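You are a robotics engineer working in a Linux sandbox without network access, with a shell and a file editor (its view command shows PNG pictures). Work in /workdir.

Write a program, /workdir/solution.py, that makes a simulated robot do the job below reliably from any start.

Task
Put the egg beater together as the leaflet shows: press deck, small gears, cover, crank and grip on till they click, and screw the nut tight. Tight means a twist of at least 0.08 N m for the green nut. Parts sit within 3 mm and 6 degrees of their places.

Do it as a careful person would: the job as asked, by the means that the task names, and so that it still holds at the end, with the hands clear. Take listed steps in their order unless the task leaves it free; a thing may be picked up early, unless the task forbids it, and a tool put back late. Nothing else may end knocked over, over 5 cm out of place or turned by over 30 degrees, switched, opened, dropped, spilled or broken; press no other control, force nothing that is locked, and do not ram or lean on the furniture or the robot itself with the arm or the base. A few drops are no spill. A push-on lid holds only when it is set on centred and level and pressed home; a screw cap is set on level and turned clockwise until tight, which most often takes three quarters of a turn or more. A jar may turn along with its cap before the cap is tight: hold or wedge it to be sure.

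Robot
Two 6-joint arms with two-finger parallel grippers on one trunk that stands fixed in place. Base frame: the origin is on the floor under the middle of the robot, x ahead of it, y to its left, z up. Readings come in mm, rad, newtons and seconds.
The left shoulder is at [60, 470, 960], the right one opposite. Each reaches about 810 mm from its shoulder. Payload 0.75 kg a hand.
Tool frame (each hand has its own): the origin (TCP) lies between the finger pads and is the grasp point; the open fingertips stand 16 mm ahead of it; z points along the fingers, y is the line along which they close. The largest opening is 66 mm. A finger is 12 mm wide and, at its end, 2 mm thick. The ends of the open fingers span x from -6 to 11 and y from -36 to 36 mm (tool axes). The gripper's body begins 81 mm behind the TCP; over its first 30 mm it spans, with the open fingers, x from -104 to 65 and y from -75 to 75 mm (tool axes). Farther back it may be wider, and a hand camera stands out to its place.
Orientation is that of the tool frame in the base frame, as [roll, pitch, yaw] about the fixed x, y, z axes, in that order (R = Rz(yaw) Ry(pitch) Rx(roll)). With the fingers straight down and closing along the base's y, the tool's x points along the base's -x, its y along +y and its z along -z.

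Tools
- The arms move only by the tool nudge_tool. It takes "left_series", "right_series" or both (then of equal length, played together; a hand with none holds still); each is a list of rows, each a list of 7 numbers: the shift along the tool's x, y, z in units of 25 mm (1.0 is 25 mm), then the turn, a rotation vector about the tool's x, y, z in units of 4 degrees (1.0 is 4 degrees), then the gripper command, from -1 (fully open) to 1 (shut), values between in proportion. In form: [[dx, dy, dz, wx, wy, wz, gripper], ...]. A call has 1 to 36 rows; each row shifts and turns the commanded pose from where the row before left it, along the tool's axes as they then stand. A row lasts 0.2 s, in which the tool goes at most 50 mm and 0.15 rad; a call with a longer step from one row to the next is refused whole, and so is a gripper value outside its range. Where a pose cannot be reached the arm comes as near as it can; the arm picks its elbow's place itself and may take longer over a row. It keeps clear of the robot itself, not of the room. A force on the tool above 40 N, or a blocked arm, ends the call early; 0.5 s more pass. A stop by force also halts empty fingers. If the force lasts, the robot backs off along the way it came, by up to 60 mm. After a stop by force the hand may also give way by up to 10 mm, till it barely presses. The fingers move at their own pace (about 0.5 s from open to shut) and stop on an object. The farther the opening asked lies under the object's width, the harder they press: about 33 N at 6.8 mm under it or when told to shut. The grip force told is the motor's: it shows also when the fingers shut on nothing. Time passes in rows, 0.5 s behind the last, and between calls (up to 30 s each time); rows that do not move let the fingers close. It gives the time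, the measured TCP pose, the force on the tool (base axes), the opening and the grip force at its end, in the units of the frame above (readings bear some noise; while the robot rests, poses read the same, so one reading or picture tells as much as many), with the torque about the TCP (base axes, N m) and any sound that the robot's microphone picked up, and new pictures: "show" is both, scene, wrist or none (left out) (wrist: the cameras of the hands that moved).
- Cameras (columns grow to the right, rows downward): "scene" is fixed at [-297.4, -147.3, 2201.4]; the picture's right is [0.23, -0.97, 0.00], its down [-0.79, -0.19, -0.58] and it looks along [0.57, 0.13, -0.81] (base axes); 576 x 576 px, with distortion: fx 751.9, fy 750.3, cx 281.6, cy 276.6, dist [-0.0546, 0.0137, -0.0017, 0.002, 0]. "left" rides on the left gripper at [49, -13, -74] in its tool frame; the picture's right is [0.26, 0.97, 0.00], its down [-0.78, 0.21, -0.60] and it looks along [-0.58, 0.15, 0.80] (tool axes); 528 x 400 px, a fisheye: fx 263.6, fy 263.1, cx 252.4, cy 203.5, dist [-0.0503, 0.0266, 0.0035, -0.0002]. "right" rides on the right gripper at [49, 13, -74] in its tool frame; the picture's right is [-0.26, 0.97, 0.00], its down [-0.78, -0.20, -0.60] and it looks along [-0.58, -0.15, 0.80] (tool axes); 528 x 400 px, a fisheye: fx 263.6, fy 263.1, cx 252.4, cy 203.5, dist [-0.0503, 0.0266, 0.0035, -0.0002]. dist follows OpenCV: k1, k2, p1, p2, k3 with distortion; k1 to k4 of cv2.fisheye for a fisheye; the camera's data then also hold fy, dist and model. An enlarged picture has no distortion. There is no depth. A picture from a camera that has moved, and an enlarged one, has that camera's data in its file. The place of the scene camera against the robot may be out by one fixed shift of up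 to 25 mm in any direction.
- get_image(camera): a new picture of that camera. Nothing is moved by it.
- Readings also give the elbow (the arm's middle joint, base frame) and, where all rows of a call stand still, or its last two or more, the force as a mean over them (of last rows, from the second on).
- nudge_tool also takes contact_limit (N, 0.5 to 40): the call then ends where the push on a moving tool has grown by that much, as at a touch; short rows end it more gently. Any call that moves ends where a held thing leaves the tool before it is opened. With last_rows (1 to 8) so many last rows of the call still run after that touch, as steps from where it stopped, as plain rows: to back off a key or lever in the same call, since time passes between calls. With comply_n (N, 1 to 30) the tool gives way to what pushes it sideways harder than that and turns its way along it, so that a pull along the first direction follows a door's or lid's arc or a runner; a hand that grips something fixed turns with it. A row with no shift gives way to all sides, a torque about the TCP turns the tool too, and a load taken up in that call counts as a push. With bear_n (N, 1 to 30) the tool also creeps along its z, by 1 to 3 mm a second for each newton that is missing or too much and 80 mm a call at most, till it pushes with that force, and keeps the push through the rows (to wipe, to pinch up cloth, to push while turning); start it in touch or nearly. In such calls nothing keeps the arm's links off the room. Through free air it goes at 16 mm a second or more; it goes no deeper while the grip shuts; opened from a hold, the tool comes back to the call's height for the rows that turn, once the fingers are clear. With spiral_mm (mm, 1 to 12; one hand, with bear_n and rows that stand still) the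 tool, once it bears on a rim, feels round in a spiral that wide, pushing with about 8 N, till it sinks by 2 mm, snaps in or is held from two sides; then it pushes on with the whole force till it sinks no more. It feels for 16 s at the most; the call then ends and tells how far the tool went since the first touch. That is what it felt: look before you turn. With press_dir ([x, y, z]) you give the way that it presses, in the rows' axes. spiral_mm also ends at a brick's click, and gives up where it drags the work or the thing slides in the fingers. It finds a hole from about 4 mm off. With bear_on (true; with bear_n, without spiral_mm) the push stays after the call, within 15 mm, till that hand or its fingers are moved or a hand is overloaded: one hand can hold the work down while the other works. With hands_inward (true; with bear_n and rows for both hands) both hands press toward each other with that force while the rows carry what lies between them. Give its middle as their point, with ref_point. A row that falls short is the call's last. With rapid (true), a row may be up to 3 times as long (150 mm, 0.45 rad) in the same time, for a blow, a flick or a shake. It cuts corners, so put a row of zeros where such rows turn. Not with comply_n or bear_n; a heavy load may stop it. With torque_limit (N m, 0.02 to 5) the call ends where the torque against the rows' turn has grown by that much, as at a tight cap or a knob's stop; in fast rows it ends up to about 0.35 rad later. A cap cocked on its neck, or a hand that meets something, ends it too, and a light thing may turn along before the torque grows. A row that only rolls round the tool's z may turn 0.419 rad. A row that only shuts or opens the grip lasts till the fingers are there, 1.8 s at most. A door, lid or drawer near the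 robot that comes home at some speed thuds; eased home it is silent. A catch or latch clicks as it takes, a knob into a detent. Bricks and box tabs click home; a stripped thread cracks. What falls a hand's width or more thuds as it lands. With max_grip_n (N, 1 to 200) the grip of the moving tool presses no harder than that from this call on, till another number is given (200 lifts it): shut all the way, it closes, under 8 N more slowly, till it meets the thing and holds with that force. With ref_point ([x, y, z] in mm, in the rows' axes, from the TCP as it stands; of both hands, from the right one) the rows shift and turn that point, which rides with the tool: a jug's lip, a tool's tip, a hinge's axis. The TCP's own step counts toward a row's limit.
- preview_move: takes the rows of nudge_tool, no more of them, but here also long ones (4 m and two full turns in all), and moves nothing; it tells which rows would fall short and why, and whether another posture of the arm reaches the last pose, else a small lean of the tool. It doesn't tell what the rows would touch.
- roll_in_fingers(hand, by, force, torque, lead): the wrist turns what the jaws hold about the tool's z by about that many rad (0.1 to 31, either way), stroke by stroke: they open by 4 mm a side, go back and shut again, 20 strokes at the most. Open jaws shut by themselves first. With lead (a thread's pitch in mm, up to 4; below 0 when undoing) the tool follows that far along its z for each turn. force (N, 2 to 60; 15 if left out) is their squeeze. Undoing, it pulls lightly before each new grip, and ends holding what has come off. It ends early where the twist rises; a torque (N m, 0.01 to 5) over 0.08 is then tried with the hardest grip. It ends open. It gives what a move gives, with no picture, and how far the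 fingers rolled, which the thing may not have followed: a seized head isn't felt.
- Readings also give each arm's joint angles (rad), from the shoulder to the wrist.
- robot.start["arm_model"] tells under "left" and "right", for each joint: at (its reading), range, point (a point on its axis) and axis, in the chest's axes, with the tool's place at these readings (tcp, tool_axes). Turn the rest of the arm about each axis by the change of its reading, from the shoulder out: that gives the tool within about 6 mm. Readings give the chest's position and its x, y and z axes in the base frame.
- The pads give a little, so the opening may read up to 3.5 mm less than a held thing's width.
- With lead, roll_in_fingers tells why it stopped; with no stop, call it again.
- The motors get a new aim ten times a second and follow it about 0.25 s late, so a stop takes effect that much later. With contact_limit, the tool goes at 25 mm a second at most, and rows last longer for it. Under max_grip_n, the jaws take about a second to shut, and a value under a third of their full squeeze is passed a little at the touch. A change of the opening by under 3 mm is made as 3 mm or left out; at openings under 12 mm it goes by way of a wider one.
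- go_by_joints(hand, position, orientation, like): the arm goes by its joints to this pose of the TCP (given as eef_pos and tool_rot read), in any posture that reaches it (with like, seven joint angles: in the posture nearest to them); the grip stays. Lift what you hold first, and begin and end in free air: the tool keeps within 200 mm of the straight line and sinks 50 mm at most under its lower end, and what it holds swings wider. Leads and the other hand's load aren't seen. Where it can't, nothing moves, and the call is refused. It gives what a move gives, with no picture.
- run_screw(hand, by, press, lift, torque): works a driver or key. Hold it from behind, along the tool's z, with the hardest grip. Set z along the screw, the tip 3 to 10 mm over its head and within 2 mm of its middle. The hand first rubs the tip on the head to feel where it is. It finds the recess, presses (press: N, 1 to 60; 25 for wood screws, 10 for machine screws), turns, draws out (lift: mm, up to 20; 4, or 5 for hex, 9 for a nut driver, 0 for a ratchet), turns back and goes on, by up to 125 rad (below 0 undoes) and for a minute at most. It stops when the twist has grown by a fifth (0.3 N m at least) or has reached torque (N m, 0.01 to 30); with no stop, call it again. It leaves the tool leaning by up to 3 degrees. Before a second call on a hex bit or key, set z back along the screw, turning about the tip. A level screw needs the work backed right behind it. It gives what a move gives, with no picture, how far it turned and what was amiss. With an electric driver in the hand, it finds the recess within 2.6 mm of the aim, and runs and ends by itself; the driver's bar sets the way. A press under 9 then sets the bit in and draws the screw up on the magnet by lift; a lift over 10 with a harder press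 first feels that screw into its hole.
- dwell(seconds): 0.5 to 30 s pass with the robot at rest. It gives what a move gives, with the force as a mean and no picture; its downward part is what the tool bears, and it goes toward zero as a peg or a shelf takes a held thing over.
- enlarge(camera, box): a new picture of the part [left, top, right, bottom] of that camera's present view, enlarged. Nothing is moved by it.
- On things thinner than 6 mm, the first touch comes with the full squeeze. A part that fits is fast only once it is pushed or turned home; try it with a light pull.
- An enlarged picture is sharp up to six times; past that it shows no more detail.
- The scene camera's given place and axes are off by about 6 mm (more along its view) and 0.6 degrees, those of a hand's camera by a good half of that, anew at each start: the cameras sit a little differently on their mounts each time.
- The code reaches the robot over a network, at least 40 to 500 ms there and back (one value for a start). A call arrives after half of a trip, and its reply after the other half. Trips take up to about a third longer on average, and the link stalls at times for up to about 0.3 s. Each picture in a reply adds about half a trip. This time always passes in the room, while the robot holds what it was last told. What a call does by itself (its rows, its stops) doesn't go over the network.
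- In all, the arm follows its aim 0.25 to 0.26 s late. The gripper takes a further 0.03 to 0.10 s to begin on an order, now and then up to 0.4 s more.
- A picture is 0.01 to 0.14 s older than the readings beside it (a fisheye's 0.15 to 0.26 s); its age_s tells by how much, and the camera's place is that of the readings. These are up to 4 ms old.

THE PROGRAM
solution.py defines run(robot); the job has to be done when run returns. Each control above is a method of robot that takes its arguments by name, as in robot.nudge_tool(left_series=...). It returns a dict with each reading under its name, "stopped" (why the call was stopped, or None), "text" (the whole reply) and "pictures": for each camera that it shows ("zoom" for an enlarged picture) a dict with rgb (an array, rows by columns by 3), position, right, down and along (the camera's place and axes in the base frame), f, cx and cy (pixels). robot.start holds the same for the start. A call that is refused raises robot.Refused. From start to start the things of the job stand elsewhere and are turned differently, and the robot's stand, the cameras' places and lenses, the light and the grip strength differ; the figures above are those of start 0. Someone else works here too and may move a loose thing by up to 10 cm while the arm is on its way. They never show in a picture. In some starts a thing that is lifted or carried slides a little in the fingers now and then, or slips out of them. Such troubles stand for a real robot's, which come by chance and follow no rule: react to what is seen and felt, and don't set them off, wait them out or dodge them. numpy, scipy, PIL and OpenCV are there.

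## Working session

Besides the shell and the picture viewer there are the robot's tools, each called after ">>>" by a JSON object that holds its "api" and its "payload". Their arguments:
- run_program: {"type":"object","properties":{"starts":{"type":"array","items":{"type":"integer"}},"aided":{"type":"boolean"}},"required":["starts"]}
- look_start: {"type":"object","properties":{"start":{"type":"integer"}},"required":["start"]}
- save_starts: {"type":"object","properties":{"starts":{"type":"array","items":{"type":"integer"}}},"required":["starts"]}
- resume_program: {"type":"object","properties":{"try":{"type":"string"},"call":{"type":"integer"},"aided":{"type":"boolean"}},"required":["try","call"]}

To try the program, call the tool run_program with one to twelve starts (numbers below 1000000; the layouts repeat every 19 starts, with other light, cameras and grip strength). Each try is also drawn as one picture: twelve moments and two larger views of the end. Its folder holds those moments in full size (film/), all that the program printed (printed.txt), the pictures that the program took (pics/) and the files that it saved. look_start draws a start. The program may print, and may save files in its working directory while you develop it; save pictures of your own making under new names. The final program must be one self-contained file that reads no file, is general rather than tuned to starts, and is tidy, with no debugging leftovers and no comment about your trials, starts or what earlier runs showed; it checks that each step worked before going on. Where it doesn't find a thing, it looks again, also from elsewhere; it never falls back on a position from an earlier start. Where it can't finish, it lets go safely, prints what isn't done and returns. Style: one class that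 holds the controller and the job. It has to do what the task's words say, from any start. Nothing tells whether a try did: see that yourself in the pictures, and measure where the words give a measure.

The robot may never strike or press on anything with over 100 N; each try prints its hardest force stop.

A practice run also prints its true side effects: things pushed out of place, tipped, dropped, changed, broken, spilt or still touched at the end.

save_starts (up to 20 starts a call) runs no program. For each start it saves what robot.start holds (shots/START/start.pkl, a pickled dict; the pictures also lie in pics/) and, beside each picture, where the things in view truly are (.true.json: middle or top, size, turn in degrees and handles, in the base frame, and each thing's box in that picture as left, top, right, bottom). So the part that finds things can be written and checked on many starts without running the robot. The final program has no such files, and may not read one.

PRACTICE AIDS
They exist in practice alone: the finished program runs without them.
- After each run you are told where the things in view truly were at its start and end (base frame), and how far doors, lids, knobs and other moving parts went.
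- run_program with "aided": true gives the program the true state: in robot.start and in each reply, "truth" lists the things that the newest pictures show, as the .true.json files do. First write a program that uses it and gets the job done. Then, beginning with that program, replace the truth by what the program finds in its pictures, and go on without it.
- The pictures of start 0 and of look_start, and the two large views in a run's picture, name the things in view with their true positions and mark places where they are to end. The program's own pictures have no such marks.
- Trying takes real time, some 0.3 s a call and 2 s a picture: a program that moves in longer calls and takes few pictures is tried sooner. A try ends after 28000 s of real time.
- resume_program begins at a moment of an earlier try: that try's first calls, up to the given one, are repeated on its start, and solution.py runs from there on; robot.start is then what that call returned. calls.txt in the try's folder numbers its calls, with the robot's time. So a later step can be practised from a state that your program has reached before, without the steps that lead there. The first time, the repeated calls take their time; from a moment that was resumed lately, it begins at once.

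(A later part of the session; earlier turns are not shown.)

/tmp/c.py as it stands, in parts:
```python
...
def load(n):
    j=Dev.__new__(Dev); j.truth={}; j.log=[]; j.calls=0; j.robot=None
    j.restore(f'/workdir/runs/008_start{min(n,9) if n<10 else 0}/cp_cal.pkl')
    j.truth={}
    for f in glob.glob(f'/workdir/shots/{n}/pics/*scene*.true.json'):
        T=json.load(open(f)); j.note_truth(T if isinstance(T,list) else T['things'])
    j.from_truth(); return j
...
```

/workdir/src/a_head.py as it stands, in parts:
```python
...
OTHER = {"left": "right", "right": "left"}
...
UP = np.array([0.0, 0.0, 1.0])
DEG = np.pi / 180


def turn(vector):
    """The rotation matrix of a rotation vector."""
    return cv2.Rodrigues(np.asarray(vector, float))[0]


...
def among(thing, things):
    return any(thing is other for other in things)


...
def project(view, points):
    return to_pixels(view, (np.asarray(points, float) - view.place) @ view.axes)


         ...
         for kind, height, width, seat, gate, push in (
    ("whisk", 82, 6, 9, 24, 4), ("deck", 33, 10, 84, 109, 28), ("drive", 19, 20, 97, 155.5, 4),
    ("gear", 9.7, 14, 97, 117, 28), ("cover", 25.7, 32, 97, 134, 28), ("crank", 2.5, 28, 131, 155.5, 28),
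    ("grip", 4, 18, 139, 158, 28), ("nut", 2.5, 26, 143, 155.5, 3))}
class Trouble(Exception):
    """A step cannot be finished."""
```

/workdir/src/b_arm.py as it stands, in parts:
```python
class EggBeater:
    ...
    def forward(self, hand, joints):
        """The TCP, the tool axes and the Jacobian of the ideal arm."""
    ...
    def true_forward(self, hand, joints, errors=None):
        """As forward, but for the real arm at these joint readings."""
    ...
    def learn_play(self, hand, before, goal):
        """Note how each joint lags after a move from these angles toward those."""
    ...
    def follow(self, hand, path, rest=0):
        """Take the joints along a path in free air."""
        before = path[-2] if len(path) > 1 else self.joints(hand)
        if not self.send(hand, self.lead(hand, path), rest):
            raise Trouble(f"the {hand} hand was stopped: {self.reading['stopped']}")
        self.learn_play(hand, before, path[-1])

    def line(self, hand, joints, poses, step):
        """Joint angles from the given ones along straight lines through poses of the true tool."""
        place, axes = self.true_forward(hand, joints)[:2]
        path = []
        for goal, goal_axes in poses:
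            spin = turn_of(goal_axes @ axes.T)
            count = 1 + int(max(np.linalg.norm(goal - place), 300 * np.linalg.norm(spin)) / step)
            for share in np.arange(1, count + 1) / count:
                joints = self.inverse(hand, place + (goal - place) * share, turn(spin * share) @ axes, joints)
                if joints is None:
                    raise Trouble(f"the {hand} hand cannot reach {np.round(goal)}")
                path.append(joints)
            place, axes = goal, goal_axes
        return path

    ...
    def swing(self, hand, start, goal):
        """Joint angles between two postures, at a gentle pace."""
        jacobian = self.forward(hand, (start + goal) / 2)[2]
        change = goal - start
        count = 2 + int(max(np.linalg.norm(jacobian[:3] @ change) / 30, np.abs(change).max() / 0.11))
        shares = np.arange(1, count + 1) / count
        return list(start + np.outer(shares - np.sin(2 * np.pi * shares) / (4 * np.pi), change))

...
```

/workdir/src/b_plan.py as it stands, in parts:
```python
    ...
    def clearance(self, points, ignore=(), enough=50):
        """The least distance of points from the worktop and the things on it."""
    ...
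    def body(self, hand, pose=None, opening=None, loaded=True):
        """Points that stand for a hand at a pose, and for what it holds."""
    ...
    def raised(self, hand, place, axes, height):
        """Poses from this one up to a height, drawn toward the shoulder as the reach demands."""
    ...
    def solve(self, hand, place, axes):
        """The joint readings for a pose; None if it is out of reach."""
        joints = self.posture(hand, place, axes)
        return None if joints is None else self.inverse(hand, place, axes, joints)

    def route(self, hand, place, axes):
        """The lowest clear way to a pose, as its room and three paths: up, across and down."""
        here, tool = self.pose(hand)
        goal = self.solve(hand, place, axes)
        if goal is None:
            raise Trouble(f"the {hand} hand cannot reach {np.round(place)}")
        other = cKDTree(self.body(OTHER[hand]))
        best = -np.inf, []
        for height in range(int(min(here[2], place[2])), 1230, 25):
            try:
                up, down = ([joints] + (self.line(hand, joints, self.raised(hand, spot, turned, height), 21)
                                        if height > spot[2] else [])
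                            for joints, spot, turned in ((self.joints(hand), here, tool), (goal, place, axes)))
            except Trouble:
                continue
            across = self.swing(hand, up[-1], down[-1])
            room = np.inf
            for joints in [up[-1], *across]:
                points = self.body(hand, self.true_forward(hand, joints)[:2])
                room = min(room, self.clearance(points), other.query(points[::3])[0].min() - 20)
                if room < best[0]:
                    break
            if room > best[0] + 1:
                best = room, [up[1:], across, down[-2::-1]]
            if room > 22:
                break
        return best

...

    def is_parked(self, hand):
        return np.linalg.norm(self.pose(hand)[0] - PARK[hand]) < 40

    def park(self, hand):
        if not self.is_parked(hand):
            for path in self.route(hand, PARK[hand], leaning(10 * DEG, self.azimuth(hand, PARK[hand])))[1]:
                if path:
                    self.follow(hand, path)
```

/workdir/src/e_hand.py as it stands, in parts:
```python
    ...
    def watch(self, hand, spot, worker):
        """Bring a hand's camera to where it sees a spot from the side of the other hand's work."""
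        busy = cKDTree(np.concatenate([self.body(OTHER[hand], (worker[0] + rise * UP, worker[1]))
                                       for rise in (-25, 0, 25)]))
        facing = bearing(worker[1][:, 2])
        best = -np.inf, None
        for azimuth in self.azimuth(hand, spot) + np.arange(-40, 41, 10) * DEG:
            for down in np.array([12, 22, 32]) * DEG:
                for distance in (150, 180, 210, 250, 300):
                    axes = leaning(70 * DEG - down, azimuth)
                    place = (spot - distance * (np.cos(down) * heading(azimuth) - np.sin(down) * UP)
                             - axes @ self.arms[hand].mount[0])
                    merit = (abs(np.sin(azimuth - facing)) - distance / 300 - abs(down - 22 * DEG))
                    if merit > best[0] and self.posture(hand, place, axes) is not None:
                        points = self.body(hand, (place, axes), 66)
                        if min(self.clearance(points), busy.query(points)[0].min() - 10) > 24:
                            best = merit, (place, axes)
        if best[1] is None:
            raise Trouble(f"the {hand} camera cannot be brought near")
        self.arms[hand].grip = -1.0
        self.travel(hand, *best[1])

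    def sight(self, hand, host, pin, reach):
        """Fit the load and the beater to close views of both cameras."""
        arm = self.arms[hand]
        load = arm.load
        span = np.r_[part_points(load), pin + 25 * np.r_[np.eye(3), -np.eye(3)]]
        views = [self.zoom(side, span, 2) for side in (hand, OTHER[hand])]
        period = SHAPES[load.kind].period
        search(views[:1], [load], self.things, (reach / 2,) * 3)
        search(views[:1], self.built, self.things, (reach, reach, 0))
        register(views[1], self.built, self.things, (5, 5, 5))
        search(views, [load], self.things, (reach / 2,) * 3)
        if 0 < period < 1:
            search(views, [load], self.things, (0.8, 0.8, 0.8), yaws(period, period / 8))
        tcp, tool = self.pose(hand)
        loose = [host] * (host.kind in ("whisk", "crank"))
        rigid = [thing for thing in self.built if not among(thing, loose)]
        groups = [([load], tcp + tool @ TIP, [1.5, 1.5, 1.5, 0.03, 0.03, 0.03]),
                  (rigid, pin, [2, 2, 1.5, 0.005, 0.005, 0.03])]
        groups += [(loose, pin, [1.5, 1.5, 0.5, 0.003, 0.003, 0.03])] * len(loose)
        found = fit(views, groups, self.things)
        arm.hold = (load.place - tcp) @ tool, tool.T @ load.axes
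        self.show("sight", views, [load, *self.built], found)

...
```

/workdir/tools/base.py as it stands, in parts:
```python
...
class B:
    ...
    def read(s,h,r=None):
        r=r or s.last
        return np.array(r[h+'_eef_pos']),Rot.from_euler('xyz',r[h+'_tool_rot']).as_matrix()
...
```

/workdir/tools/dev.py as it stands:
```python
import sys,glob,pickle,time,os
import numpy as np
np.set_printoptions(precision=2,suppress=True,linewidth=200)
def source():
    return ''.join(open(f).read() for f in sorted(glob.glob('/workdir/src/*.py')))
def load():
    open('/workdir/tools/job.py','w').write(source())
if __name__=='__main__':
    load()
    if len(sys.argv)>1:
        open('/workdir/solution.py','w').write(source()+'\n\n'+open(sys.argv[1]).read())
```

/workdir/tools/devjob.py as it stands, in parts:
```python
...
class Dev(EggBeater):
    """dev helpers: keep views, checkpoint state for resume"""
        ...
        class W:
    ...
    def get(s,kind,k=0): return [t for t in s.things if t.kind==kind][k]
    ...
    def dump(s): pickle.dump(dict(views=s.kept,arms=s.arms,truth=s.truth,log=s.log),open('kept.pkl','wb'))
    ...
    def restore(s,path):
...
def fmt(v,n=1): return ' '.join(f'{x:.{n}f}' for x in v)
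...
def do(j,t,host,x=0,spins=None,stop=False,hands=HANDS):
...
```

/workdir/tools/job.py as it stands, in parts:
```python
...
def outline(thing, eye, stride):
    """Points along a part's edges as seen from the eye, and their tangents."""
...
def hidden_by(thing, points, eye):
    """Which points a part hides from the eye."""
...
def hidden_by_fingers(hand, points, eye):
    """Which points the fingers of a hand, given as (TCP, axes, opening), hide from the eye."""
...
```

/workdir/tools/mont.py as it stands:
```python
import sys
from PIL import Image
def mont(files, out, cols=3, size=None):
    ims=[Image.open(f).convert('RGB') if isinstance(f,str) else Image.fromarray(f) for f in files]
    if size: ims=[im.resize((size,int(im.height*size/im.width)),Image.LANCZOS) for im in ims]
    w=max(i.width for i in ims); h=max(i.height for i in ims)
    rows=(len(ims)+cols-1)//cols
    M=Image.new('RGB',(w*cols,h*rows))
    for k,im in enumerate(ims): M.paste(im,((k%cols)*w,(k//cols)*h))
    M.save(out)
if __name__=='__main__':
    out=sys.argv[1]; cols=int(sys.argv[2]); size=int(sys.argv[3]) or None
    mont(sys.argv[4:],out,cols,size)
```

```bash
cd /workdir/runs/016_start0; head -42 printed.txt | cut -c1-150; python3 ../../tools/mont.py m.jpg 1 1300 s018*.jpg s022*.jpg
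```

```text
PLAN drive right 60 25 31 -1.9
[184] s016_locate_drive 565.3 -329.5 900.9 tilt 0.0 0.0 yaw -113.3 found 615/820
took the drive: 18.7 wide
[201] s017_sight_drive 552.2 33.4 1063.2 tilt -0.5 -0.0 yaw -84.7 found 472/635 605/746 241/376 212/302
[205] s018_sight_drive 549.4 31.1 1063.0 tilt -0.1 -0.1 yaw -85.0 found 481/636 614/746 231/356 191/282
  seen205 -0.1 0.3 5.9 r 0.1 -0.1 -0.0 P0 F 7 6 2
  settled213 0.3 -0.1 3.2 r 0.1 -0.1 0.0 P0 F -3 -3 -1
CHECKPOINT hover_drive call 213
  sink214 -0.9 0.6 55.2 r -0.3 0.3 -0.0 P0 F 1 0 1
  sink215 -0.5 -1.9 48.0 r -0.3 0.3 -0.1 P0 F 8 8 2
  sink216 -0.8 -0.4 44.5 r 0.1 0.1 -0.1 P0 F 2 1 3
  sink217 -0.9 -0.6 35.7 r -0.2 0.5 -0.0 P0 F 3 3 2
  sink218 -0.8 0.3 30.9 r -0.2 0.2 -0.4 P0 F 8 6 1
  sink219 -0.3 -0.5 25.5 r -0.3 0.2 -0.3 P0 F 1 1 2
  sink220 -0.1 -0.2 19.2 r -0.4 0.5 -0.4 P0 F 0 0 2
  sink221 -0.6 0.2 13.8 r -0.4 0.1 -0.0 P0 F 7 6 1
  sink222 -0.8 -0.3 11.0 r -0.3 -0.0 -0.0 P0 F 6 7 1
  sink223 -0.6 -0.5 3.1 r -0.3 0.1 -0.0 P0 F 2 2 3
  sink224 0.6 -0.0 0.3 r 0.2 -0.3 -0.5 P0 F 1 1 10
  sink225 0.5 0.2 0.3 r 0.2 -0.3 -0.4 P0 F -3 -3 2
  sink226 0.4 -0.0 0.4 r 0.2 -0.3 -0.3 P2 F 4 1 9
  sink227 0.3 -0.2 0.5 r 0.2 -0.3 -0.5 P3 F 6 4 10
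  sink228 0.2 -0.3 0.6 r 0.1 -0.3 -0.3 P4 F 4 4 13
   TRUE drive [547.0, 24.0, 1021.0] [998.0, 1044.0] -90.0
   TRUE jar [547.0, 24.0, 946.0] [900.0, 992.0] 89.0
  relaxed229 -0.3 -0.4 0.3 r 0.0 -0.2 -0.0 P0 F 2 1 0
[231] s019_sight_drive 549.3 30.7 999.0 tilt -0.5 -0.6 yaw -85.9 found 487/627 556/666 262/463 291/432
  seen231 0.0 -0.1 0.3 r 0.6 -0.5 0.0 P0 F 2 1 0
   TRUE drive [547.0, 24.0, 1021.0] [998.0, 1044.0] -90.0
   TRUE jar [547.0, 24.0, 946.0] [900.0, 992.0] 89.0
CHECKPOINT drive call 233
PLAN gear right 55 41 13 -2.0
[237] s020_locate_gear 406.9 -258.4 900.1 tilt 0.0 0.0 yaw 18.6 found 642/732
took the gear: 12.2 wide
[253] s021_sight_gear 552.9 1.0 1021.2 tilt 0.2 0.2 yaw 33.2 found 467/552 243/322 688/1010 922/1271 26/58 28/51
[257] s022_sight_gear 550.6 0.0 1022.8 tilt 0.3 -0.1 yaw 33.3 found 454/550 309/416 708/1018 914/1242 30/64 30/58
  seen257 -0.4 -0.6 3.9 r 0.1 0.3 0.0 P0 F 8 7 2
  settled261 -0.1 0.5 2.8 r 0.1 -0.3 -0.0 P0 F 7 6 -0
CHECKPOINT hover_gear call 261
  sink262 0.5 -1.7 18.4 r 0.1 -0.0 -0.2 P0 F 0 1 2
  sink263 -0.2 -0.7 13.8 r 0.1 -0.1 -0.2 P0 F 2 1 2
  sink264 -0.3 -0.6 10.1 r 0.1 0.0 -0.1 P0 F 2 2 3
```

View /workdir/runs/016_start0/m.jpg

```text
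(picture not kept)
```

```bash
cd /workdir/runs/016_start0; python3 - <<'E'
import sys; sys.path.insert(0,'/workdir/tools')
from devjob import *
D=pickle.load(open('s024_locate_gear.pkl','rb')); v=D['views'][0]; t=D['shown'][0]
print(v.place,v.hands[0][0],v.hands[0][1][:,2],v.joints/DEG,project(v,t.place[None]),v.rgb.shape)
pts,_=outline(t,v.place,5)
for o in D['things']: print(o.kind,hidden_by(o,pts,v.place).mean(),end='; ')
for h in v.hands: print(hidden_by_fingers(h,pts,v.place).mean())
K=pickle.load(open('kept.pkl','rb'))
j=Dev.__new__(Dev); j.arms=K['arms']
for c,h,q,cmd,w in K['log'][-16:]:
    if h=='left': print(c,j.true_forward(h,q)[0],q/DEG,(q-cmd)/DEG)
E
python3 ../../tools/mont.py m.jpg 2 450 s024*.jpg film/$(ls film | tail -1)
```

```text
[ 373.02   -1.02 1194.01] [ 436.2   -68.17 1187.98] [ 0.49 -0.67 -0.56] [54.38 34.85 29.3   3.06 59.57  2.31] [[ 288.19 -886.72]] (528, 528, 3)
drive 0.0; gear 0.0; gear 0.22772277227722773; grip 0.0; nut 0.0; cover 0.0; crank 0.0; deck 0.0; whisk 0.0; whisk 0.0; jar 0.0; rack 0.0; 0.0
0.0
272 [ 514.99   70.43 1077.11] [ 36.2   19.72  72.79  23.61  40.36 -24.1 ] [ 0.15 -1.02  0.02  0.91 -0.76 -0.47]
275 [ 515.21   70.5  1076.61] [ 36.18  19.77  72.79  23.61  40.36 -24.11] [ 0.13 -0.97  0.02  0.91 -0.76 -0.48]
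276 [ 515.22   70.48 1076.4 ] [ 36.19  19.77  72.83  23.6   40.3  -24.11] [ 0.14 -0.97  0.06  0.91 -0.81 -0.48]
277 [ 500.38   84.3  1239.04] [ 36.05  24.41  33.76  17.09  71.74 -12.97] [ 0.05 -0.83  4.12  0.28 -2.81 -0.53]
278 [ 412.77  -39.1  1238.34] [54.6  27.7  31.83  3.18 63.1   2.4 ] [ 0.38 -2.44  2.42 -0.79 -1.35  0.13]
279 [ 436.2   -68.17 1187.98] [54.38 34.85 29.3   3.06 59.57  2.31] [  0.43 -12.12 -26.18  -1.03  35.86   0.66]
281 [ 430.44  -59.87 1211.86] [54.36 40.88 12.21  3.24 71.02  2.67] [ -0.53  -7.78 -42.6   -0.41  49.91  -1.34]
282 [ 430.55  -59.98 1214.46] [54.37 41.03 11.62  3.2  70.95  2.8 ] [ -0.87  -8.13 -43.86   0.21  50.76  -1.26]
```

View /workdir/runs/016_start0/m.jpg

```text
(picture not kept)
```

```bash
cd /workdir; python3 - <<'E'
import sys; sys.path.insert(0,'/workdir/tools'); from sub import sub
s=open('src/b_plan.py').read()
a=s.index('    def route('); b=s.index('    def is_parked(')
s=s[:a]+'''    def limb(self, hand, joints):
        """Points that stand for a hand, its load and its forearm."""
        arm = self.arms[hand]
        place, axes, jacobian = self.true_forward(hand, joints)
        elbow = arm.shoulder + turn(joints[0] * arm.axes[0] - arm.zero[0] * arm.axes[0]) @ turn(
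            (joints[1] - arm.zero[1]) * arm.axes[1]) @ (arm.points[2] - arm.shoulder)
        forearm = np.linspace(place - 200 * axes[:, 2], elbow, 8)[:, None] + 35 * STAR
        return np.r_[self.body(hand, (place, axes))[::3], forearm.reshape(-1, 3)]

    def route(self, hand, place, axes):
        """The lowest clear way to a pose, as its room and three paths: up, across and down."""
        here, tool = self.pose(hand)
        goal = self.solve(hand, place, axes)
        if goal is None:
            raise Trouble(f"the {hand} hand cannot reach {np.round(place)}")
        other = cKDTree(self.limb(OTHER[hand], self.joints(OTHER[hand])))
        best = -np.inf, []
        for height in range(int(min(here[2], place[2])), 1230, 25):
            try:
                up, down = ([joints] + (self.line(hand, joints, self.raised(hand, spot, turned, height), 21)
                                        if height > spot[2] else [])
                            for joints, spot, turned in ((self.joints(hand), here, tool), (goal, place, axes)))
            except Trouble:
                continue
            across = self.swing(hand, up[-1], down[-1])
            room = np.inf
            for joints in [up[-1], *across, *down, *up[1:]]:
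                pose = self.true_forward(hand, joints)[:2]
                upright = min(np.linalg.norm((pose[0] - end)[:2]) for end in (here, place)) < 3
                if not upright or among(joints, [up[-1], *across]):
                    room = min(room, self.clearance(self.body(hand, pose)))
                room = min(room, other.query(self.limb(hand, joints))[0].min() - 15)
                if room < best[0]:
                    break
            if room > best[0] + 1:
                best = room, [up[1:], across, down[-2::-1]]
            if room > 22:
                break
        return best

    def travel(self, hand, place, axes, rest=0):
        """Go to a pose, over whatever is in the way."""
        room, paths = self.route(hand, place, axes)
        if room < 20 and not self.is_parked(OTHER[hand]) and self.arms[OTHER[hand]].load is None:
            self.park(OTHER[hand])
            room, paths = self.route(hand, place, axes)
        if room < 5:
            raise Trouble(f"no clear way for the {hand} hand to {np.round(place)}")
        paths = [path for path in paths if path]
        for path in paths:
            self.follow(hand, path, rest if path is paths[-1] else 0)

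'''+s[b:]
s=s.replace('''        place, axes, jacobian = self.true_forward(hand, joints)
        elbow = arm.shoulder + turn(joints[0] * arm.axes[0] - arm.zero[0] * arm.axes[0]) @ turn(
            (joints[1] - arm.zero[1]) * arm.axes[1]) @ (arm.points[2] - arm.shoulder)
''','''        place, axes = self.true_forward(hand, joints)[:2]
        waist, shoulder = map(turn, ((joints - arm.zero)[:, None] * arm.axes)[:2])
        elbow = arm.shoulder + waist @ shoulder @ (arm.points[2] - arm.shoulder)
''')
open('src/b_plan.py','w').write(s)
sub('a_head.py','''DEG = np.pi / 180
''','''STAR = np.r_[np.eye(3), -np.eye(3)]
DEG = np.pi / 180
''')
sub('e_hand.py','np.r_[np.eye(3), -np.eye(3)]]','STAR]')
sub('b_arm.py','''        self.learn_play(hand, before, path[-1])
''','''        if np.linalg.norm(self.pose(hand)[0] - self.true_forward(hand, path[-1])[0]) > 35:
            raise Trouble(f"the {hand} hand fell short")
        self.learn_play(hand, before, path[-1])
''')
sub('a_head.py','("drive", 19, 20, 97, 155.5, 4)','("drive", 19, 20, 97.5, 155.5, 3)')
sub('a_head.py','("gear", 9.7, 14, 97, 117, 28)','("gear", 10, 14, 98, 117, 28)')
sub('e_hand.py','''        busy = cKDTree(np.concatenate([self.body(OTHER[hand], (worker[0] + rise * UP, worker[1]))
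                                       for rise in (-25, 0, 25)]))''','''        busy = cKDTree(np.concatenate([self.body(OTHER[hand], (worker[0] + rise * UP, worker[1]))
                                       for rise in (-50, -25, 0, 25)]))''')
sub('e_hand.py','busy.query(points)[0].min() - 10) > 24','busy.query(points)[0].min() - 16) > 24')
E
python3 tools/dev.py
cat > solution.py <<'E'
import sys; sys.path.insert(0,'/workdir/tools')
from devjob import *
def run(robot):
    j=Dev(robot); j.restore('/workdir/runs/016_start0/cp_gear.pkl')
    try:
        d=j.get('deck'); W=[j.get('whisk',k) for k in (0,1)]
        do(j,j.get('gear',1),W[1])
        do(j,j.get('cover'),d)
        c=j.get('crank')
        do(j,c,d,0,np.arange(0,360,10)*DEG)
    except Exception: traceback.print_exc(file=sys.stdout)
    finally: j.dump()
E
```

```text
(no output)
```

>>> {"api": "resume_program", "payload": {"try": "016_start0", "call": 276, "aided": true}}

```text
start 0: the program ran to its end; ended at 615 s after 174 calls; force stops 0; side effects: none; picture: runs/017_start0/film.png
truly, at the start (base frame, mm): beating jar middle [547.0, 24.0, 946.0], turned 88.0 degrees; beater whisk middle [410.0, 231.0, 968.0], turned -108.0 degrees; beater whisk middle [387.0, 159.0, 968.0], turned -108.0 degrees; drive gear middle [561.0, -337.0, 923.0], turned -117.0 degrees; gear deck middle [546.0, 201.0, 936.0], turned -73.0 degrees; small gear middle [403.0, -264.0, 909.0], turned 11.0 degrees; small gear middle [468.0, -128.0, 909.0], turned -37.0 degrees; gear cover middle [568.0, -190.0, 916.0], turned -111.0 degrees; crank arm middle [406.0, 19.0, 913.0], turned -123.0 degrees; crank grip middle [499.0, -287.0, 910.0], turned -55.0 degrees; green nut middle [393.0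, -164.0, 908.0], turned -50.0 degrees; whisk rack middle [398.0, 195.0, 914.0], turned -108.0 degrees; oven mode dial middle [319.0, -30.0, 796.0], turned to 0.0 degrees (shut 0.0, open 270.0); leaflet middle [592.0, 474.0, 1033.0], turned -22.0 degrees; oven temperature dial middle [319.0, -370.0, 796.0], turned to 0.0 degrees (shut 0.0, open 260.0)
truly, at the end (base frame, mm): beating jar middle [548.0, 27.0, 946.0], turned 92.0 degrees; beater whisk middle [550.0, -3.0, 963.0], turned -114.0 degrees; beater whisk middle [546.0, 57.0, 963.0], turned -103.0 degrees; drive gear middle [548.0, 27.0, 1021.0], turned -87.0 degrees; gear deck middle [548.0, 27.0, 1020.0], turned -84.0 degrees; small gear middle [551.0, -3.0, 1007.0], turned 29.0 degrees; small gear middle [545.0, 57.0, 1007.0], turned -31.0 degrees; gear cover middle [548.0, 27.0, 1015.0], turned -87.0 degrees; crank arm middle [528.0, 15.0, 1046.0], turned -148.0 degrees; crank grip middle [499.0, -287.0, 910.0], turned -55.0 degrees; green nut middle [393.0, -164.0, 908.0], turned -50.0 degrees; whisk rack middle [398.0, 196.0, 914.0], turned -107.0 degrees; front left burner cap middle [775.0, 140.0, 924.0], turned -90.0 degrees; front left burner crown middle [775.0, 140.0, 915.0], turned -90.0 degrees; front middle burner cap middle [775.0, -150.0, 924.0], turned -90.0 degrees; front middle burner crown middle [775.0, -150.0, 915.0], turned -90.0 degrees
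truly, parts that move: oven mode dial turns from 0 (shut) to 270 (open) degrees: 0 at the start, 0 to 0 on the way, 0 at the end; oven temperature dial turns from 0 (shut) to 260 (open) degrees: 0 at the start, 0 to 0 on the way, 0 at the end; back left burner knob turns from 0 (shut) to 180 (open) degrees: 0 at the start, 0 to 0 on the way, 0 at the end
0.5 1.7 r 0.3 -0.5 0.1 P2 F 4 4 11
  sink389 -0.2 -0.1 1.8 r 0.2 -0.3 0.0 P3 F 5 4 11
  sink390 -0.4 -0.5 1.6 r 0.2 -0.1 -0.0 P4 F 10 8 13
  sink391 -0.6 -0.8 1.5 r 0.3 0.0 0.0 P6 F 9 9 16
   SOUND 392 heard: snap
  sink392 -0.5 -1.3 1.5 r 0.1 -0.1 -0.1 P8 F 13 12 17
   TRUE cover [547.0, 27.0, 1015.0] [998.0, 1032.0] -86.0
   TRUE jar [548.0, 28.0, 947.0] [900.0, 993.0] 92.0
  relaxed393 -0.8 -0.9 1.2 r 0.1 -0.1 0.0 P0 F 5 6 -0
[395] s031_sight_cover 549.6 33.5 999.7 tilt -0.5 -0.6 yaw -84.1 found 376/454 427/452 121/202 264/482
  seen395 0.3 -0.2 0.4 r 0.6 -0.5 -0.0 P0 F 5 6 -0
   TRUE cover [548.0, 28.0, 1015.0] [998.0, 1031.0] -86.0
   TRUE jar [548.0, 28.0, 946.0] [900.0, 992.0] 92.0
CHECKPOINT cover call 397
PLAN crank right 55 65 -20 -3.2
[401] s032_locate_crank 421.2 43.4 900.4 tilt 0.0 0.0 yaw -122.4 found 300/351
took the crank: 26.5 wide
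[414] s033_sight_crank 546.9 31.7 1065.7 tilt -0.1 -0.5 yaw -143.1 found 66/234 90/101 202/256 544/696
[423] s034_sight_crank 549.4 34.5 1061.8 tilt 1.7 -0.3 yaw -144.5 found 69/226 84/99 257/353 561/694
  seen423 -0.2 0.6 4.8 r 0.3 1.7 -0.0 P0 F 6 7 0
  settled429 0.4 0.4 3.1 r 0.1 -0.0 -0.0 P0 F 7 9 2
CHECKPOINT hover_crank call 429
  sink430 -1.2 0.3 25.4 r 0.0 -0.0 -0.2 P0 F 9 9 2
  sink431 -0.4 -0.3 21.6 r -0.1 0.1 0.0 P0 F -2 -2 0
  sink432 0.1 -0.8 19.8 r 0.3 0.0 -0.0 P0 F 7 9 2
  sink433 -0.0 -0.7 17.7 r 0.2 0.0 -0.1 P0 F 1 0 0
  sink434 -0.5 0.0 14.9 r 0.2 0.1 -0.1 P0 F 2 1 3
  sink435 -0.1 -0.9 10.7 r -0.3 0.0 -0.1 P0 F 2 1 2
  sink436 -0.5 -0.2 6.0 r -0.1 0.2 0.0 P0 F 2 2 2
  sink437 -0.4 -0.8 3.0 r 0.1 -0.0 -0.1 P0 F 8 9 2
  sink438 -0.5 -0.2 3.4 r 0.2 -0.1 0.0 P0 F -1 -2 3
  sink439 -0.5 0.1 2.3 r 0.7 0.3 -0.0 P2 F -1 -0 5
  sink440 -0.5 -0.7 2.3 r 0.5 0.5 -0.2 P3 F 2 1 9
  sink441 -0.5 -0.8 2.1 r 0.6 0.5 -0.3 P4 F 6 5 15
  sink442 -0.4 -1.0 2.1 r 0.7 0.6 -0.4 P6 F 6 5 15
  sink443 -0.6 -1.5 2.0 r 0.7 0.8 -0.4 P8 F 9 7 16
  sink444 -1.0 -1.9 2.0 r 0.7 0.8 -0.5 P9 F 14 12 21
   SOUND 445 heard: snap
  sink445 -1.4 -2.7 1.5 r 0.5 1.1 -0.4 P12 F 16 14 25
   TRUE crank [526.0, 14.0, 1046.0] [1032.0, 1060.0] -149.0
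   TRUE jar [547.0, 27.0, 947.0] [900.0, 994.0] 92.0
  relaxed446 -1.7 -1.9 1.8 r 0.7 1.1 -0.0 P0 F 5 6 1
[448] s035_sight_crank 545.5 31.2 1035.2 tilt 0.5 -3.3 yaw -147.1 found 278/527 28/97 160/308 453/629
  seen448 -4.7 -2.2 1.5 r 3.3 0.5 0.0 P0 F 5 6 1
   TRUE crank [528.0, 15.0, 1046.0] [1032.0, 1059.0] -148.0
   TRUE jar [548.0, 27.0, 946.0] [900.0, 992.0] 92.0
CHECKPOINT crank call 450
```

```bash
cd /workdir/runs/017_start0; grep -v -e TRUE -e CHECK printed.txt | head -52 | cut -c1-130; python3 ../../tools/mont.py m.jpg 1 1200 s030*.jpg s034*.jpg s035*.jpg
```

```text
PLAN gear left 55 -55 5 -1.4
[282] s024_locate_gear 471.3 -121.8 899.8 tilt 0.0 0.0 yaw -29.2 found 641/739
took the gear: 12.2 wide
[304] s025_sight_gear 544.3 56.5 1028.8 tilt 0.3 2.6 yaw -24.4 found 435/592 153/446 591/919 761/1094 44/66 36/64
[312] s026_sight_gear 546.1 63.0 1023.7 tilt -0.9 -1.1 yaw -23.5 found 514/620 164/523 556/929 744/1145 43/64 33/63
  seen312 -0.1 0.7 4.9 r 1.1 -0.9 -0.0 P0 F 2 -2 2
  settled318 -0.7 0.1 2.2 r 0.2 -0.1 0.0 P0 F 1 -2 2
  sink319 0.4 -2.1 21.1 r -0.7 -0.4 0.2 P0 F 1 -1 2
  sink320 -0.1 -0.1 16.6 r 0.1 0.1 0.2 P2 F -0 0 1
  sink321 -0.1 -2.4 16.7 r -0.8 -0.3 -0.2 P0 F 1 -0 2
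  sink322 0.4 -0.8 14.1 r -0.3 -0.0 0.1 P2 F 1 -0 4
  sink323 1.1 -0.8 13.1 r -0.6 -0.2 0.3 P0 F 2 -1 2
  sink324 0.8 -0.7 11.9 r -0.4 -0.3 0.1 P0 F -0 -0 1
  sink325 0.7 -0.9 11.6 r -0.3 -0.5 -0.2 P0 F 2 -1 3
  sink326 0.3 -0.8 10.3 r -0.2 -0.2 -0.1 P2 F -0 0 2
  sink327 -0.5 1.6 1.5 r 0.9 0.6 -0.2 P3 F 1 -1 1
  sink328 0.6 -0.7 4.6 r -0.5 -0.3 0.2 P0 F 7 -2 -0
  sink329 -0.3 -0.2 -0.5 r 0.2 -0.0 -0.2 P2 F -2 3 4
  sink330 1.3 -0.8 -0.6 r -0.7 -0.3 0.2 P0 F -0 2 4
  sink331 1.3 -0.6 -1.0 r -0.5 -0.4 0.1 P2 F -1 1 8
  sink332 1.3 -0.1 -1.1 r -0.2 -0.4 -0.0 P3 F -2 2 9
  sink333 1.2 0.6 -1.2 r 0.1 -0.3 0.1 P4 F 1 1 11
  sink334 0.9 0.7 -1.3 r 0.4 -0.5 -0.3 P6 F 2 -1 14
  sink335 0.8 0.6 -1.2 r 0.7 -0.7 -0.4 P8 F 4 -2 14
  sink336 0.6 1.3 -1.4 r 0.9 -0.7 -0.2 P9 F 5 -4 18
  sink337 -0.1 2.3 -2.4 r 1.4 -0.7 -0.6 P12 F 7 -5 20
  sink338 -0.7 3.0 -3.5 r 1.9 -0.7 -0.8 P15 F 9 -8 24
   SOUND 339 heard: snap
  sink339 -0.9 3.9 -4.6 r 2.4 -0.8 -1.0 P18 F 11 -9 30
  relaxed340 -0.7 3.4 -3.4 r 2.1 -0.9 0.0 P0 F -3 3 -2
[342] s027_sight_gear 546.2 64.7 999.2 tilt -2.8 0.5 yaw -23.2 found 316/481 252/341 326/551 858/1254 2/5 3/8
  seen342 -3.1 1.2 -0.5 r -0.6 -2.8 -0.0 P0 F -3 3 -2
PLAN cover right 60 19 27 -1.3
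[347] s028_locate_cover 572.7 -184.2 900.4 tilt 0.0 0.0 yaw -110.7 found 488/545
took the cover: 30.3 wide
[363] s029_sight_cover 552.7 33.4 1041.2 tilt -1.3 0.9 yaw -83.5 found 387/486 548/597 219/381 541/1074
[370] s030_sight_cover 549.7 34.4 1040.2 tilt 0.3 -0.1 yaw -83.9 found 401/487 536/586 204/370 463/913
  seen370 -0.3 0.2 4.8 r 0.1 0.3 -0.0 P0 F -6 -6 -3
  settled378 0.9 -1.3 3.3 r 0.0 -0.1 -0.0 P0 F 7 9 1
  sink379 -1.1 -2.1 34.6 r -0.2 0.3 -0.2 P0 F 2 1 2
  sink380 -1.4 -1.2 29.7 r -0.1 0.1 0.0 P0 F 2 1 2
  sink381 -1.3 -1.7 24.6 r -0.2 0.4 -0.0 P0 F 0 2 2
  sink382 -1.2 -1.7 19.4 r -0.2 0.4 -0.1 P0 F 1 1 2
  sink383 -1.0 -0.6 14.2 r -0.2 0.2 0.1 P0 F 0 1 2
  sink384 -0.6 -0.7 8.4 r -0.2 0.2 0.0 P0 F 1 1 2
  sink385 -0.4 -0.2 2.7 r -0.2 0.0 -0.0 P0 F 1 2 4
  sink386 0.5 0.4 1.8 r 0.2 -0.3 -0.0 P0 F 3 3 7
  sink387 0.7 0.7 1.9 r 0.2 -0.4 0.1 P0 F -4 -4 1
  sink388 0.9 0.5 1.7 r 0.3 -0.5 0.1 P2 F 4 4 11
  sink389 -0.2 -0.1 1.8 r 0.2 -0.3 0.0 P3 F 5 4 11
  sink390 -0.4 -0.5 1.6 r 0.2 -0.1 -0.0 P4 F 10 8 13
  sink391 -0.6 -0.8 1.5 r 0.3 0.0 0.0 P6 F 9 9 16
```

View /workdir/runs/017_start0/m.jpg

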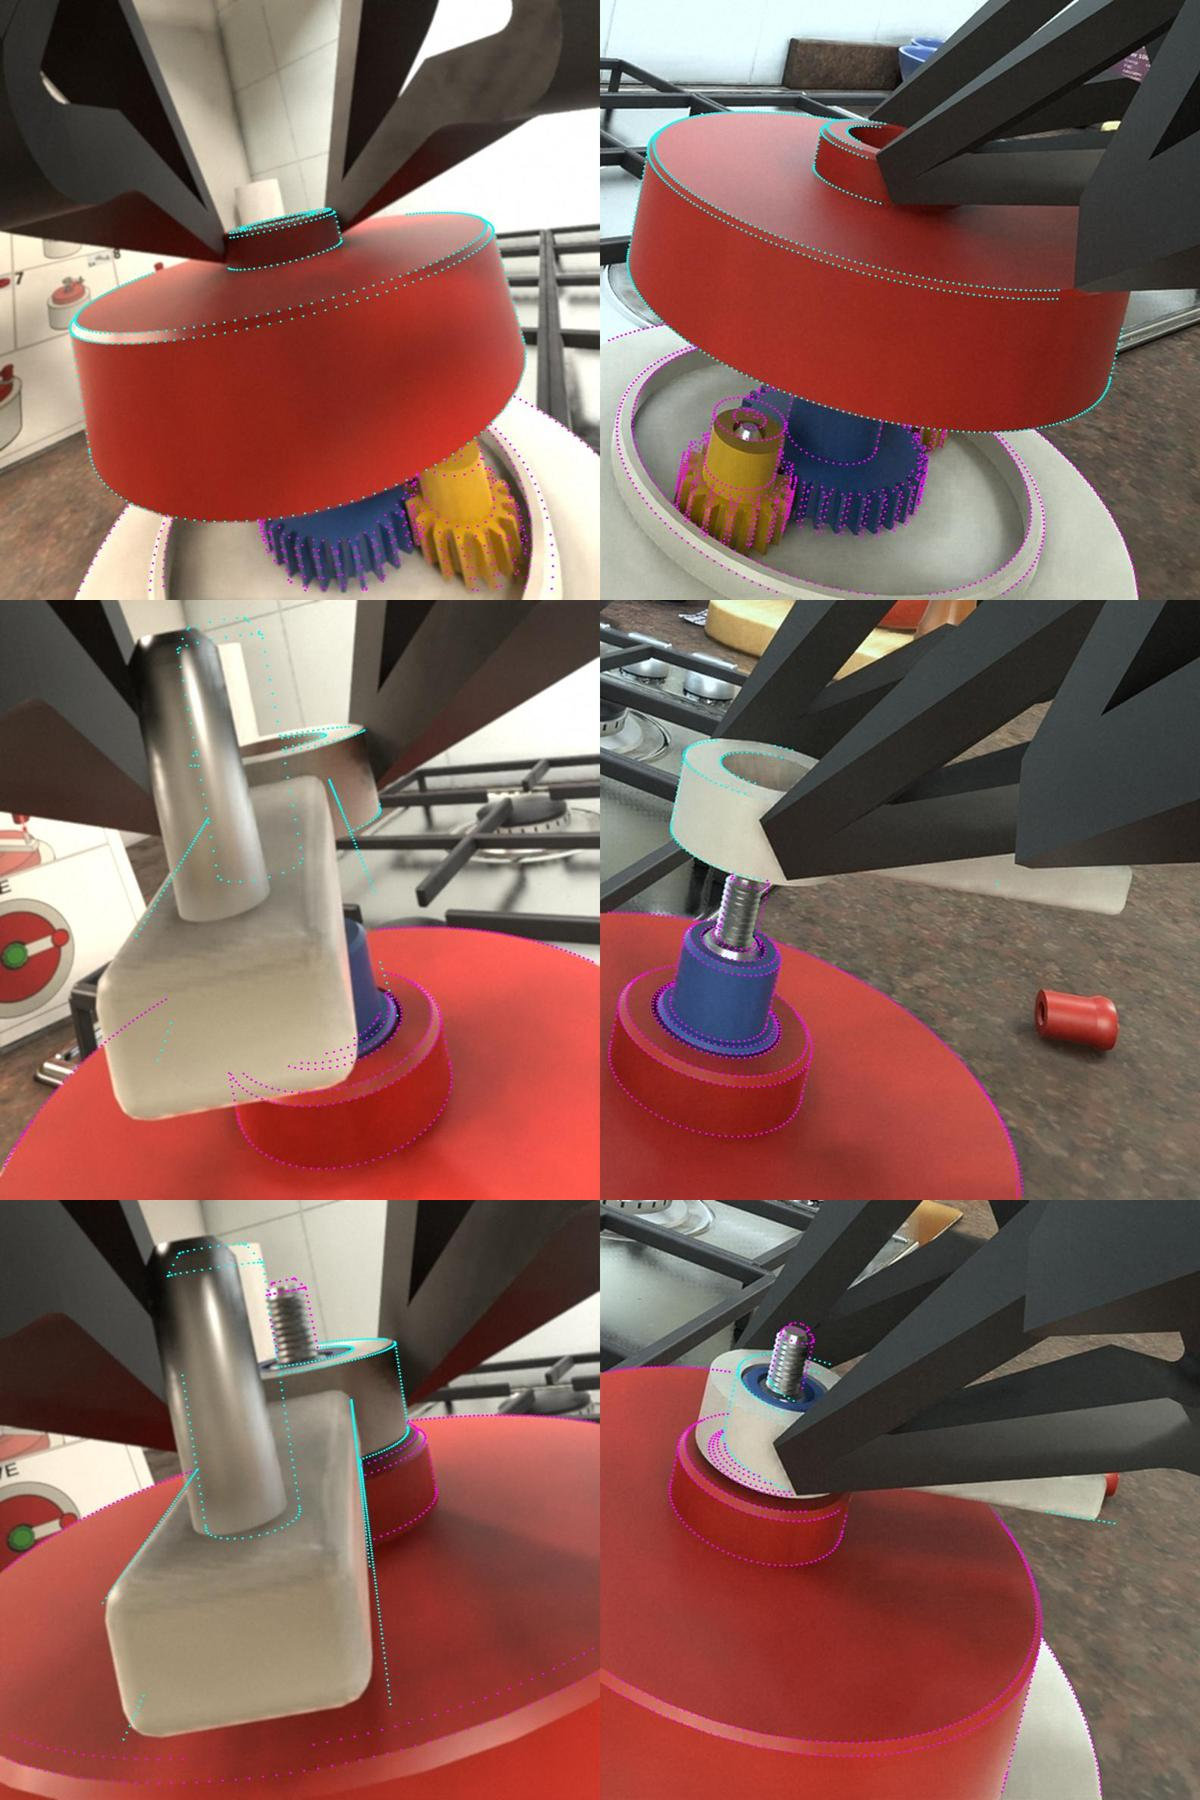

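```bash
cd /workdir; cat > /tmp/a.py <<'E'
import sys,json; sys.path.insert(0,'/workdir/tools')
from devjob import *
from scipy.optimize import least_squares
j=Dev.__new__(Dev); j.restore('/workdir/runs/014_start0/cp_deck.pkl')
L=sum([pickle.load(open(f'/workdir/runs/{r}/kept.pkl','rb'))['log'] for r in ('013_start0','014_start0','015_start0','016_start0','017_start0')],[])
X=[];W=[];JJ=[];last={}
for c,h,q,cmd,w in L:
    if np.abs(q-cmd).max()<1e-9 or np.abs(q-cmd).max()>12*DEG: continue
    if h in last and np.abs(last[h]-cmd).max()<1e-9: continue
    last[h]=cmd
    J=j.forward(h,q)[2].copy(); J[:3]/=1000; X.append(cmd-q); W.append(w); JJ.append(J)
X,W,JJ=map(np.array,(X,W,JJ)); print(len(X))
def pred(p):
    K,b,lam=p[:6],p[6:12],np.exp(p[12:14])
    tau=K*X-b*JJ[:,2]
    A=JJ@JJ.transpose(0,2,1)+np.diag(np.repeat(lam,3))
    return -np.linalg.solve(A,(JJ@tau[...,None]))[...,0]
sc=np.array([1,1,1,20,20,20])
r=least_squares(lambda p:((pred(p)-W)*sc).ravel(),np.r_[43,190,160,10,37,10,np.zeros(6),-4,-4],loss='soft_l1')
print(r.x,np.exp(r.x[12:]),np.std(pred(r.x)-W,0),np.std(W,0))
T=np.einsum('nij,ni->nj',JJ,-W)
for i in range(6): print(i,np.corrcoef(T[:,i],X[:,i])[0,1].round(2),np.std(T[:,i]),np.std(X[:,i])/DEG)
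E
python3 /tmp/a.py
```

```text
347
[   66.89    85.19   145.57    38.32    89.38 89976.3      0.       2.24     3.79   -41.26    -0.43 59297.4     -3.7     14.22] [      0.02 1503302.13] [3.25 3.11 4.05 0.11 0.13 0.05] [4.58 4.49 5.68 0.11 0.13 0.05]
0 0.31 0.5088130647011594 0.1957412564201985
1 0.61 3.5184099283604446 1.5582331592702512
2 0.61 3.134817491480591 0.9441076239430971
3 0.25 0.1962451192411635 0.8092662798610855
4 0.4 1.4465563565570867 0.767714027190419
5 0.09 0.03823694515381869 0.7208968711607061
```

```bash
cd /workdir; cat > /tmp/a2.py <<'E'
import sys,json; sys.path.insert(0,'/workdir/tools')
from devjob import *
j=Dev.__new__(Dev); j.restore('/workdir/runs/014_start0/cp_deck.pkl')
L=pickle.load(open(f'/workdir/runs/017_start0/kept.pkl','rb'))['log']
for c,h,q,cmd,w in L:
    if (h=='right' and 424<=c<=446) or (h=='left' and 326<=c<=340):
        J=j.forward(h,q)[2].copy(); J[:3]/=1000
        if c in (326,424): print('q',q/DEG,'lever',-J[2])
        print(c,fmt((cmd-q)/DEG,2),'| T',fmt(-J.T@w,2))
E
python3 /tmp/a2.py
```

```text
q [ 35.12  23.14  78.18  31.42  26.78 -31.38] lever [ 0.    0.63  0.45 -0.05  0.13  0.  ]
326 -0.14 1.29 0.33 -1.67 1.28 1.22 | T 0.21 1.25 0.89 -0.08 0.42 0.01
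327 -0.05 1.18 0.53 -1.06 0.74 0.52 | T -0.09 0.66 0.80 -0.06 0.37 0.05
328 -0.04 -1.61 0.46 -0.37 0.43 0.18 | T 1.78 -0.87 0.90 0.17 0.78 0.02
329 -0.14 1.12 0.11 -1.59 1.22 1.36 | T 0.56 2.72 1.20 -0.02 0.27 0.03
330 0.03 1.07 0.20 -1.23 0.86 1.01 | T 0.55 2.02 1.08 -0.00 0.13 0.03
331 -0.09 1.30 0.34 -1.88 1.51 1.28 | T 0.23 5.00 3.22 -0.28 0.96 0.02
332 -0.08 1.61 0.69 -1.87 1.56 1.20 | T 0.39 6.09 3.93 -0.32 1.22 0.03
333 -0.09 1.91 1.08 -1.44 1.56 0.41 | T 0.68 6.91 5.05 -0.36 1.69 0.06
334 -0.10 2.22 1.34 -1.73 1.71 0.80 | T 0.33 8.90 6.99 -0.62 2.31 0.03
335 -0.16 2.52 1.61 -1.80 2.01 0.84 | T 0.62 8.68 7.38 -0.59 2.66 0.05
336 -0.22 2.95 1.86 -1.47 2.35 0.06 | T 0.28 11.24 9.74 -0.88 3.50 0.04
337 -0.19 3.42 2.23 -1.69 2.42 0.32 | T 0.56 12.73 11.26 -1.05 4.20 -0.02
338 -0.23 4.02 2.87 -1.56 2.51 -0.18 | T -0.06 14.67 13.39 -1.28 4.90 0.01
339 -0.19 4.76 3.49 -2.10 2.95 -0.05 | T 0.12 18.56 16.89 -1.65 6.27 -0.01
340 -0.12 -0.35 -0.13 -0.89 0.54 0.63 | T 0.10 -0.84 -1.57 0.26 -0.76 0.05
q [ 48.11  38.75  45.13 -10.17  42.69   6.7 ] lever [-0.    0.69  0.46  0.02  0.16  0.  ]
424 -0.02 -2.67 0.25 0.01 -0.72 -0.19 | T -0.43 0.72 2.42 -0.01 1.87 0.00
425 -0.28 -0.15 0.14 0.21 -0.46 -0.36 | T -0.07 1.82 1.42 0.05 0.57 -0.00
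426 -0.24 -3.04 -0.25 0.50 -0.34 -0.73 | T 0.52 -2.55 -1.51 -0.02 -0.39 -0.02
427 -0.02 -2.61 -0.01 0.56 -0.37 -1.15 | T -0.79 0.22 1.96 -0.06 1.66 -0.01
428 -0.27 -0.48 -0.11 0.32 -0.32 -0.66 | T 0.24 -0.53 -1.92 -0.03 -1.51 -0.01
429 -0.29 -3.02 0.62 0.26 -0.69 -0.52 | T -0.88 -0.13 1.71 -0.14 1.59 -0.02
430 -0.19 -2.82 0.54 0.67 -0.86 -0.98 | T 0.07 0.10 2.03 0.10 1.72 0.02
431 -0.28 -0.34 0.43 0.31 -0.75 -0.66 | T 0.12 0.58 -0.01 0.06 -0.20 0.01
432 -0.17 -2.72 0.36 -0.10 -0.57 -0.29 | T -0.56 -0.16 1.75 -0.08 1.55 -0.04
433 0.06 -0.20 0.40 0.06 -0.64 -0.43 | T 0.37 0.14 0.17 0.09 0.05 0.01
434 -0.01 -0.28 0.44 0.07 -0.65 -0.56 | T 0.38 1.90 1.47 0.10 0.52 -0.02
435 -0.28 -0.33 0.39 0.39 -0.82 -0.80 | T 0.55 1.24 1.16 0.12 0.48 -0.01
436 -0.27 -0.38 0.40 0.21 -0.78 -0.34 | T -0.03 0.84 1.01 0.06 0.49 0.02
437 0.00 -2.69 0.14 0.34 -0.53 -0.62 | T -0.39 -0.04 1.88 -0.03 1.50 -0.02
438 0.01 -0.11 0.47 0.21 -0.69 -0.66 | T 0.52 2.15 1.08 0.16 0.11 -0.00
439 -0.03 0.19 -0.04 -0.14 0.68 -0.62 | T -0.52 3.65 2.25 -0.10 0.75 -0.10
440 -0.01 0.50 0.57 0.05 0.46 -0.69 | T 0.07 5.90 4.30 0.07 1.71 -0.12
441 -0.03 0.84 0.70 0.42 0.92 -0.96 | T 0.37 9.79 7.74 0.31 3.14 -0.10
442 -0.01 1.17 0.96 0.58 1.25 -1.06 | T 0.48 9.94 8.08 0.36 3.54 -0.09
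443 0.04 1.55 1.15 0.60 1.48 -1.06 | T 1.24 10.82 9.22 0.60 4.24 -0.07
444 0.04 2.06 1.30 0.83 1.90 -1.09 | T 1.04 13.35 12.13 0.69 5.69 -0.06
445 0.10 2.63 1.60 0.84 2.23 -0.84 | T 1.15 16.08 14.45 0.83 6.81 -0.02
446 -0.17 -1.68 0.11 0.17 -0.30 -0.56 | T -0.42 -0.05 1.27 -0.01 1.00 0.01
```

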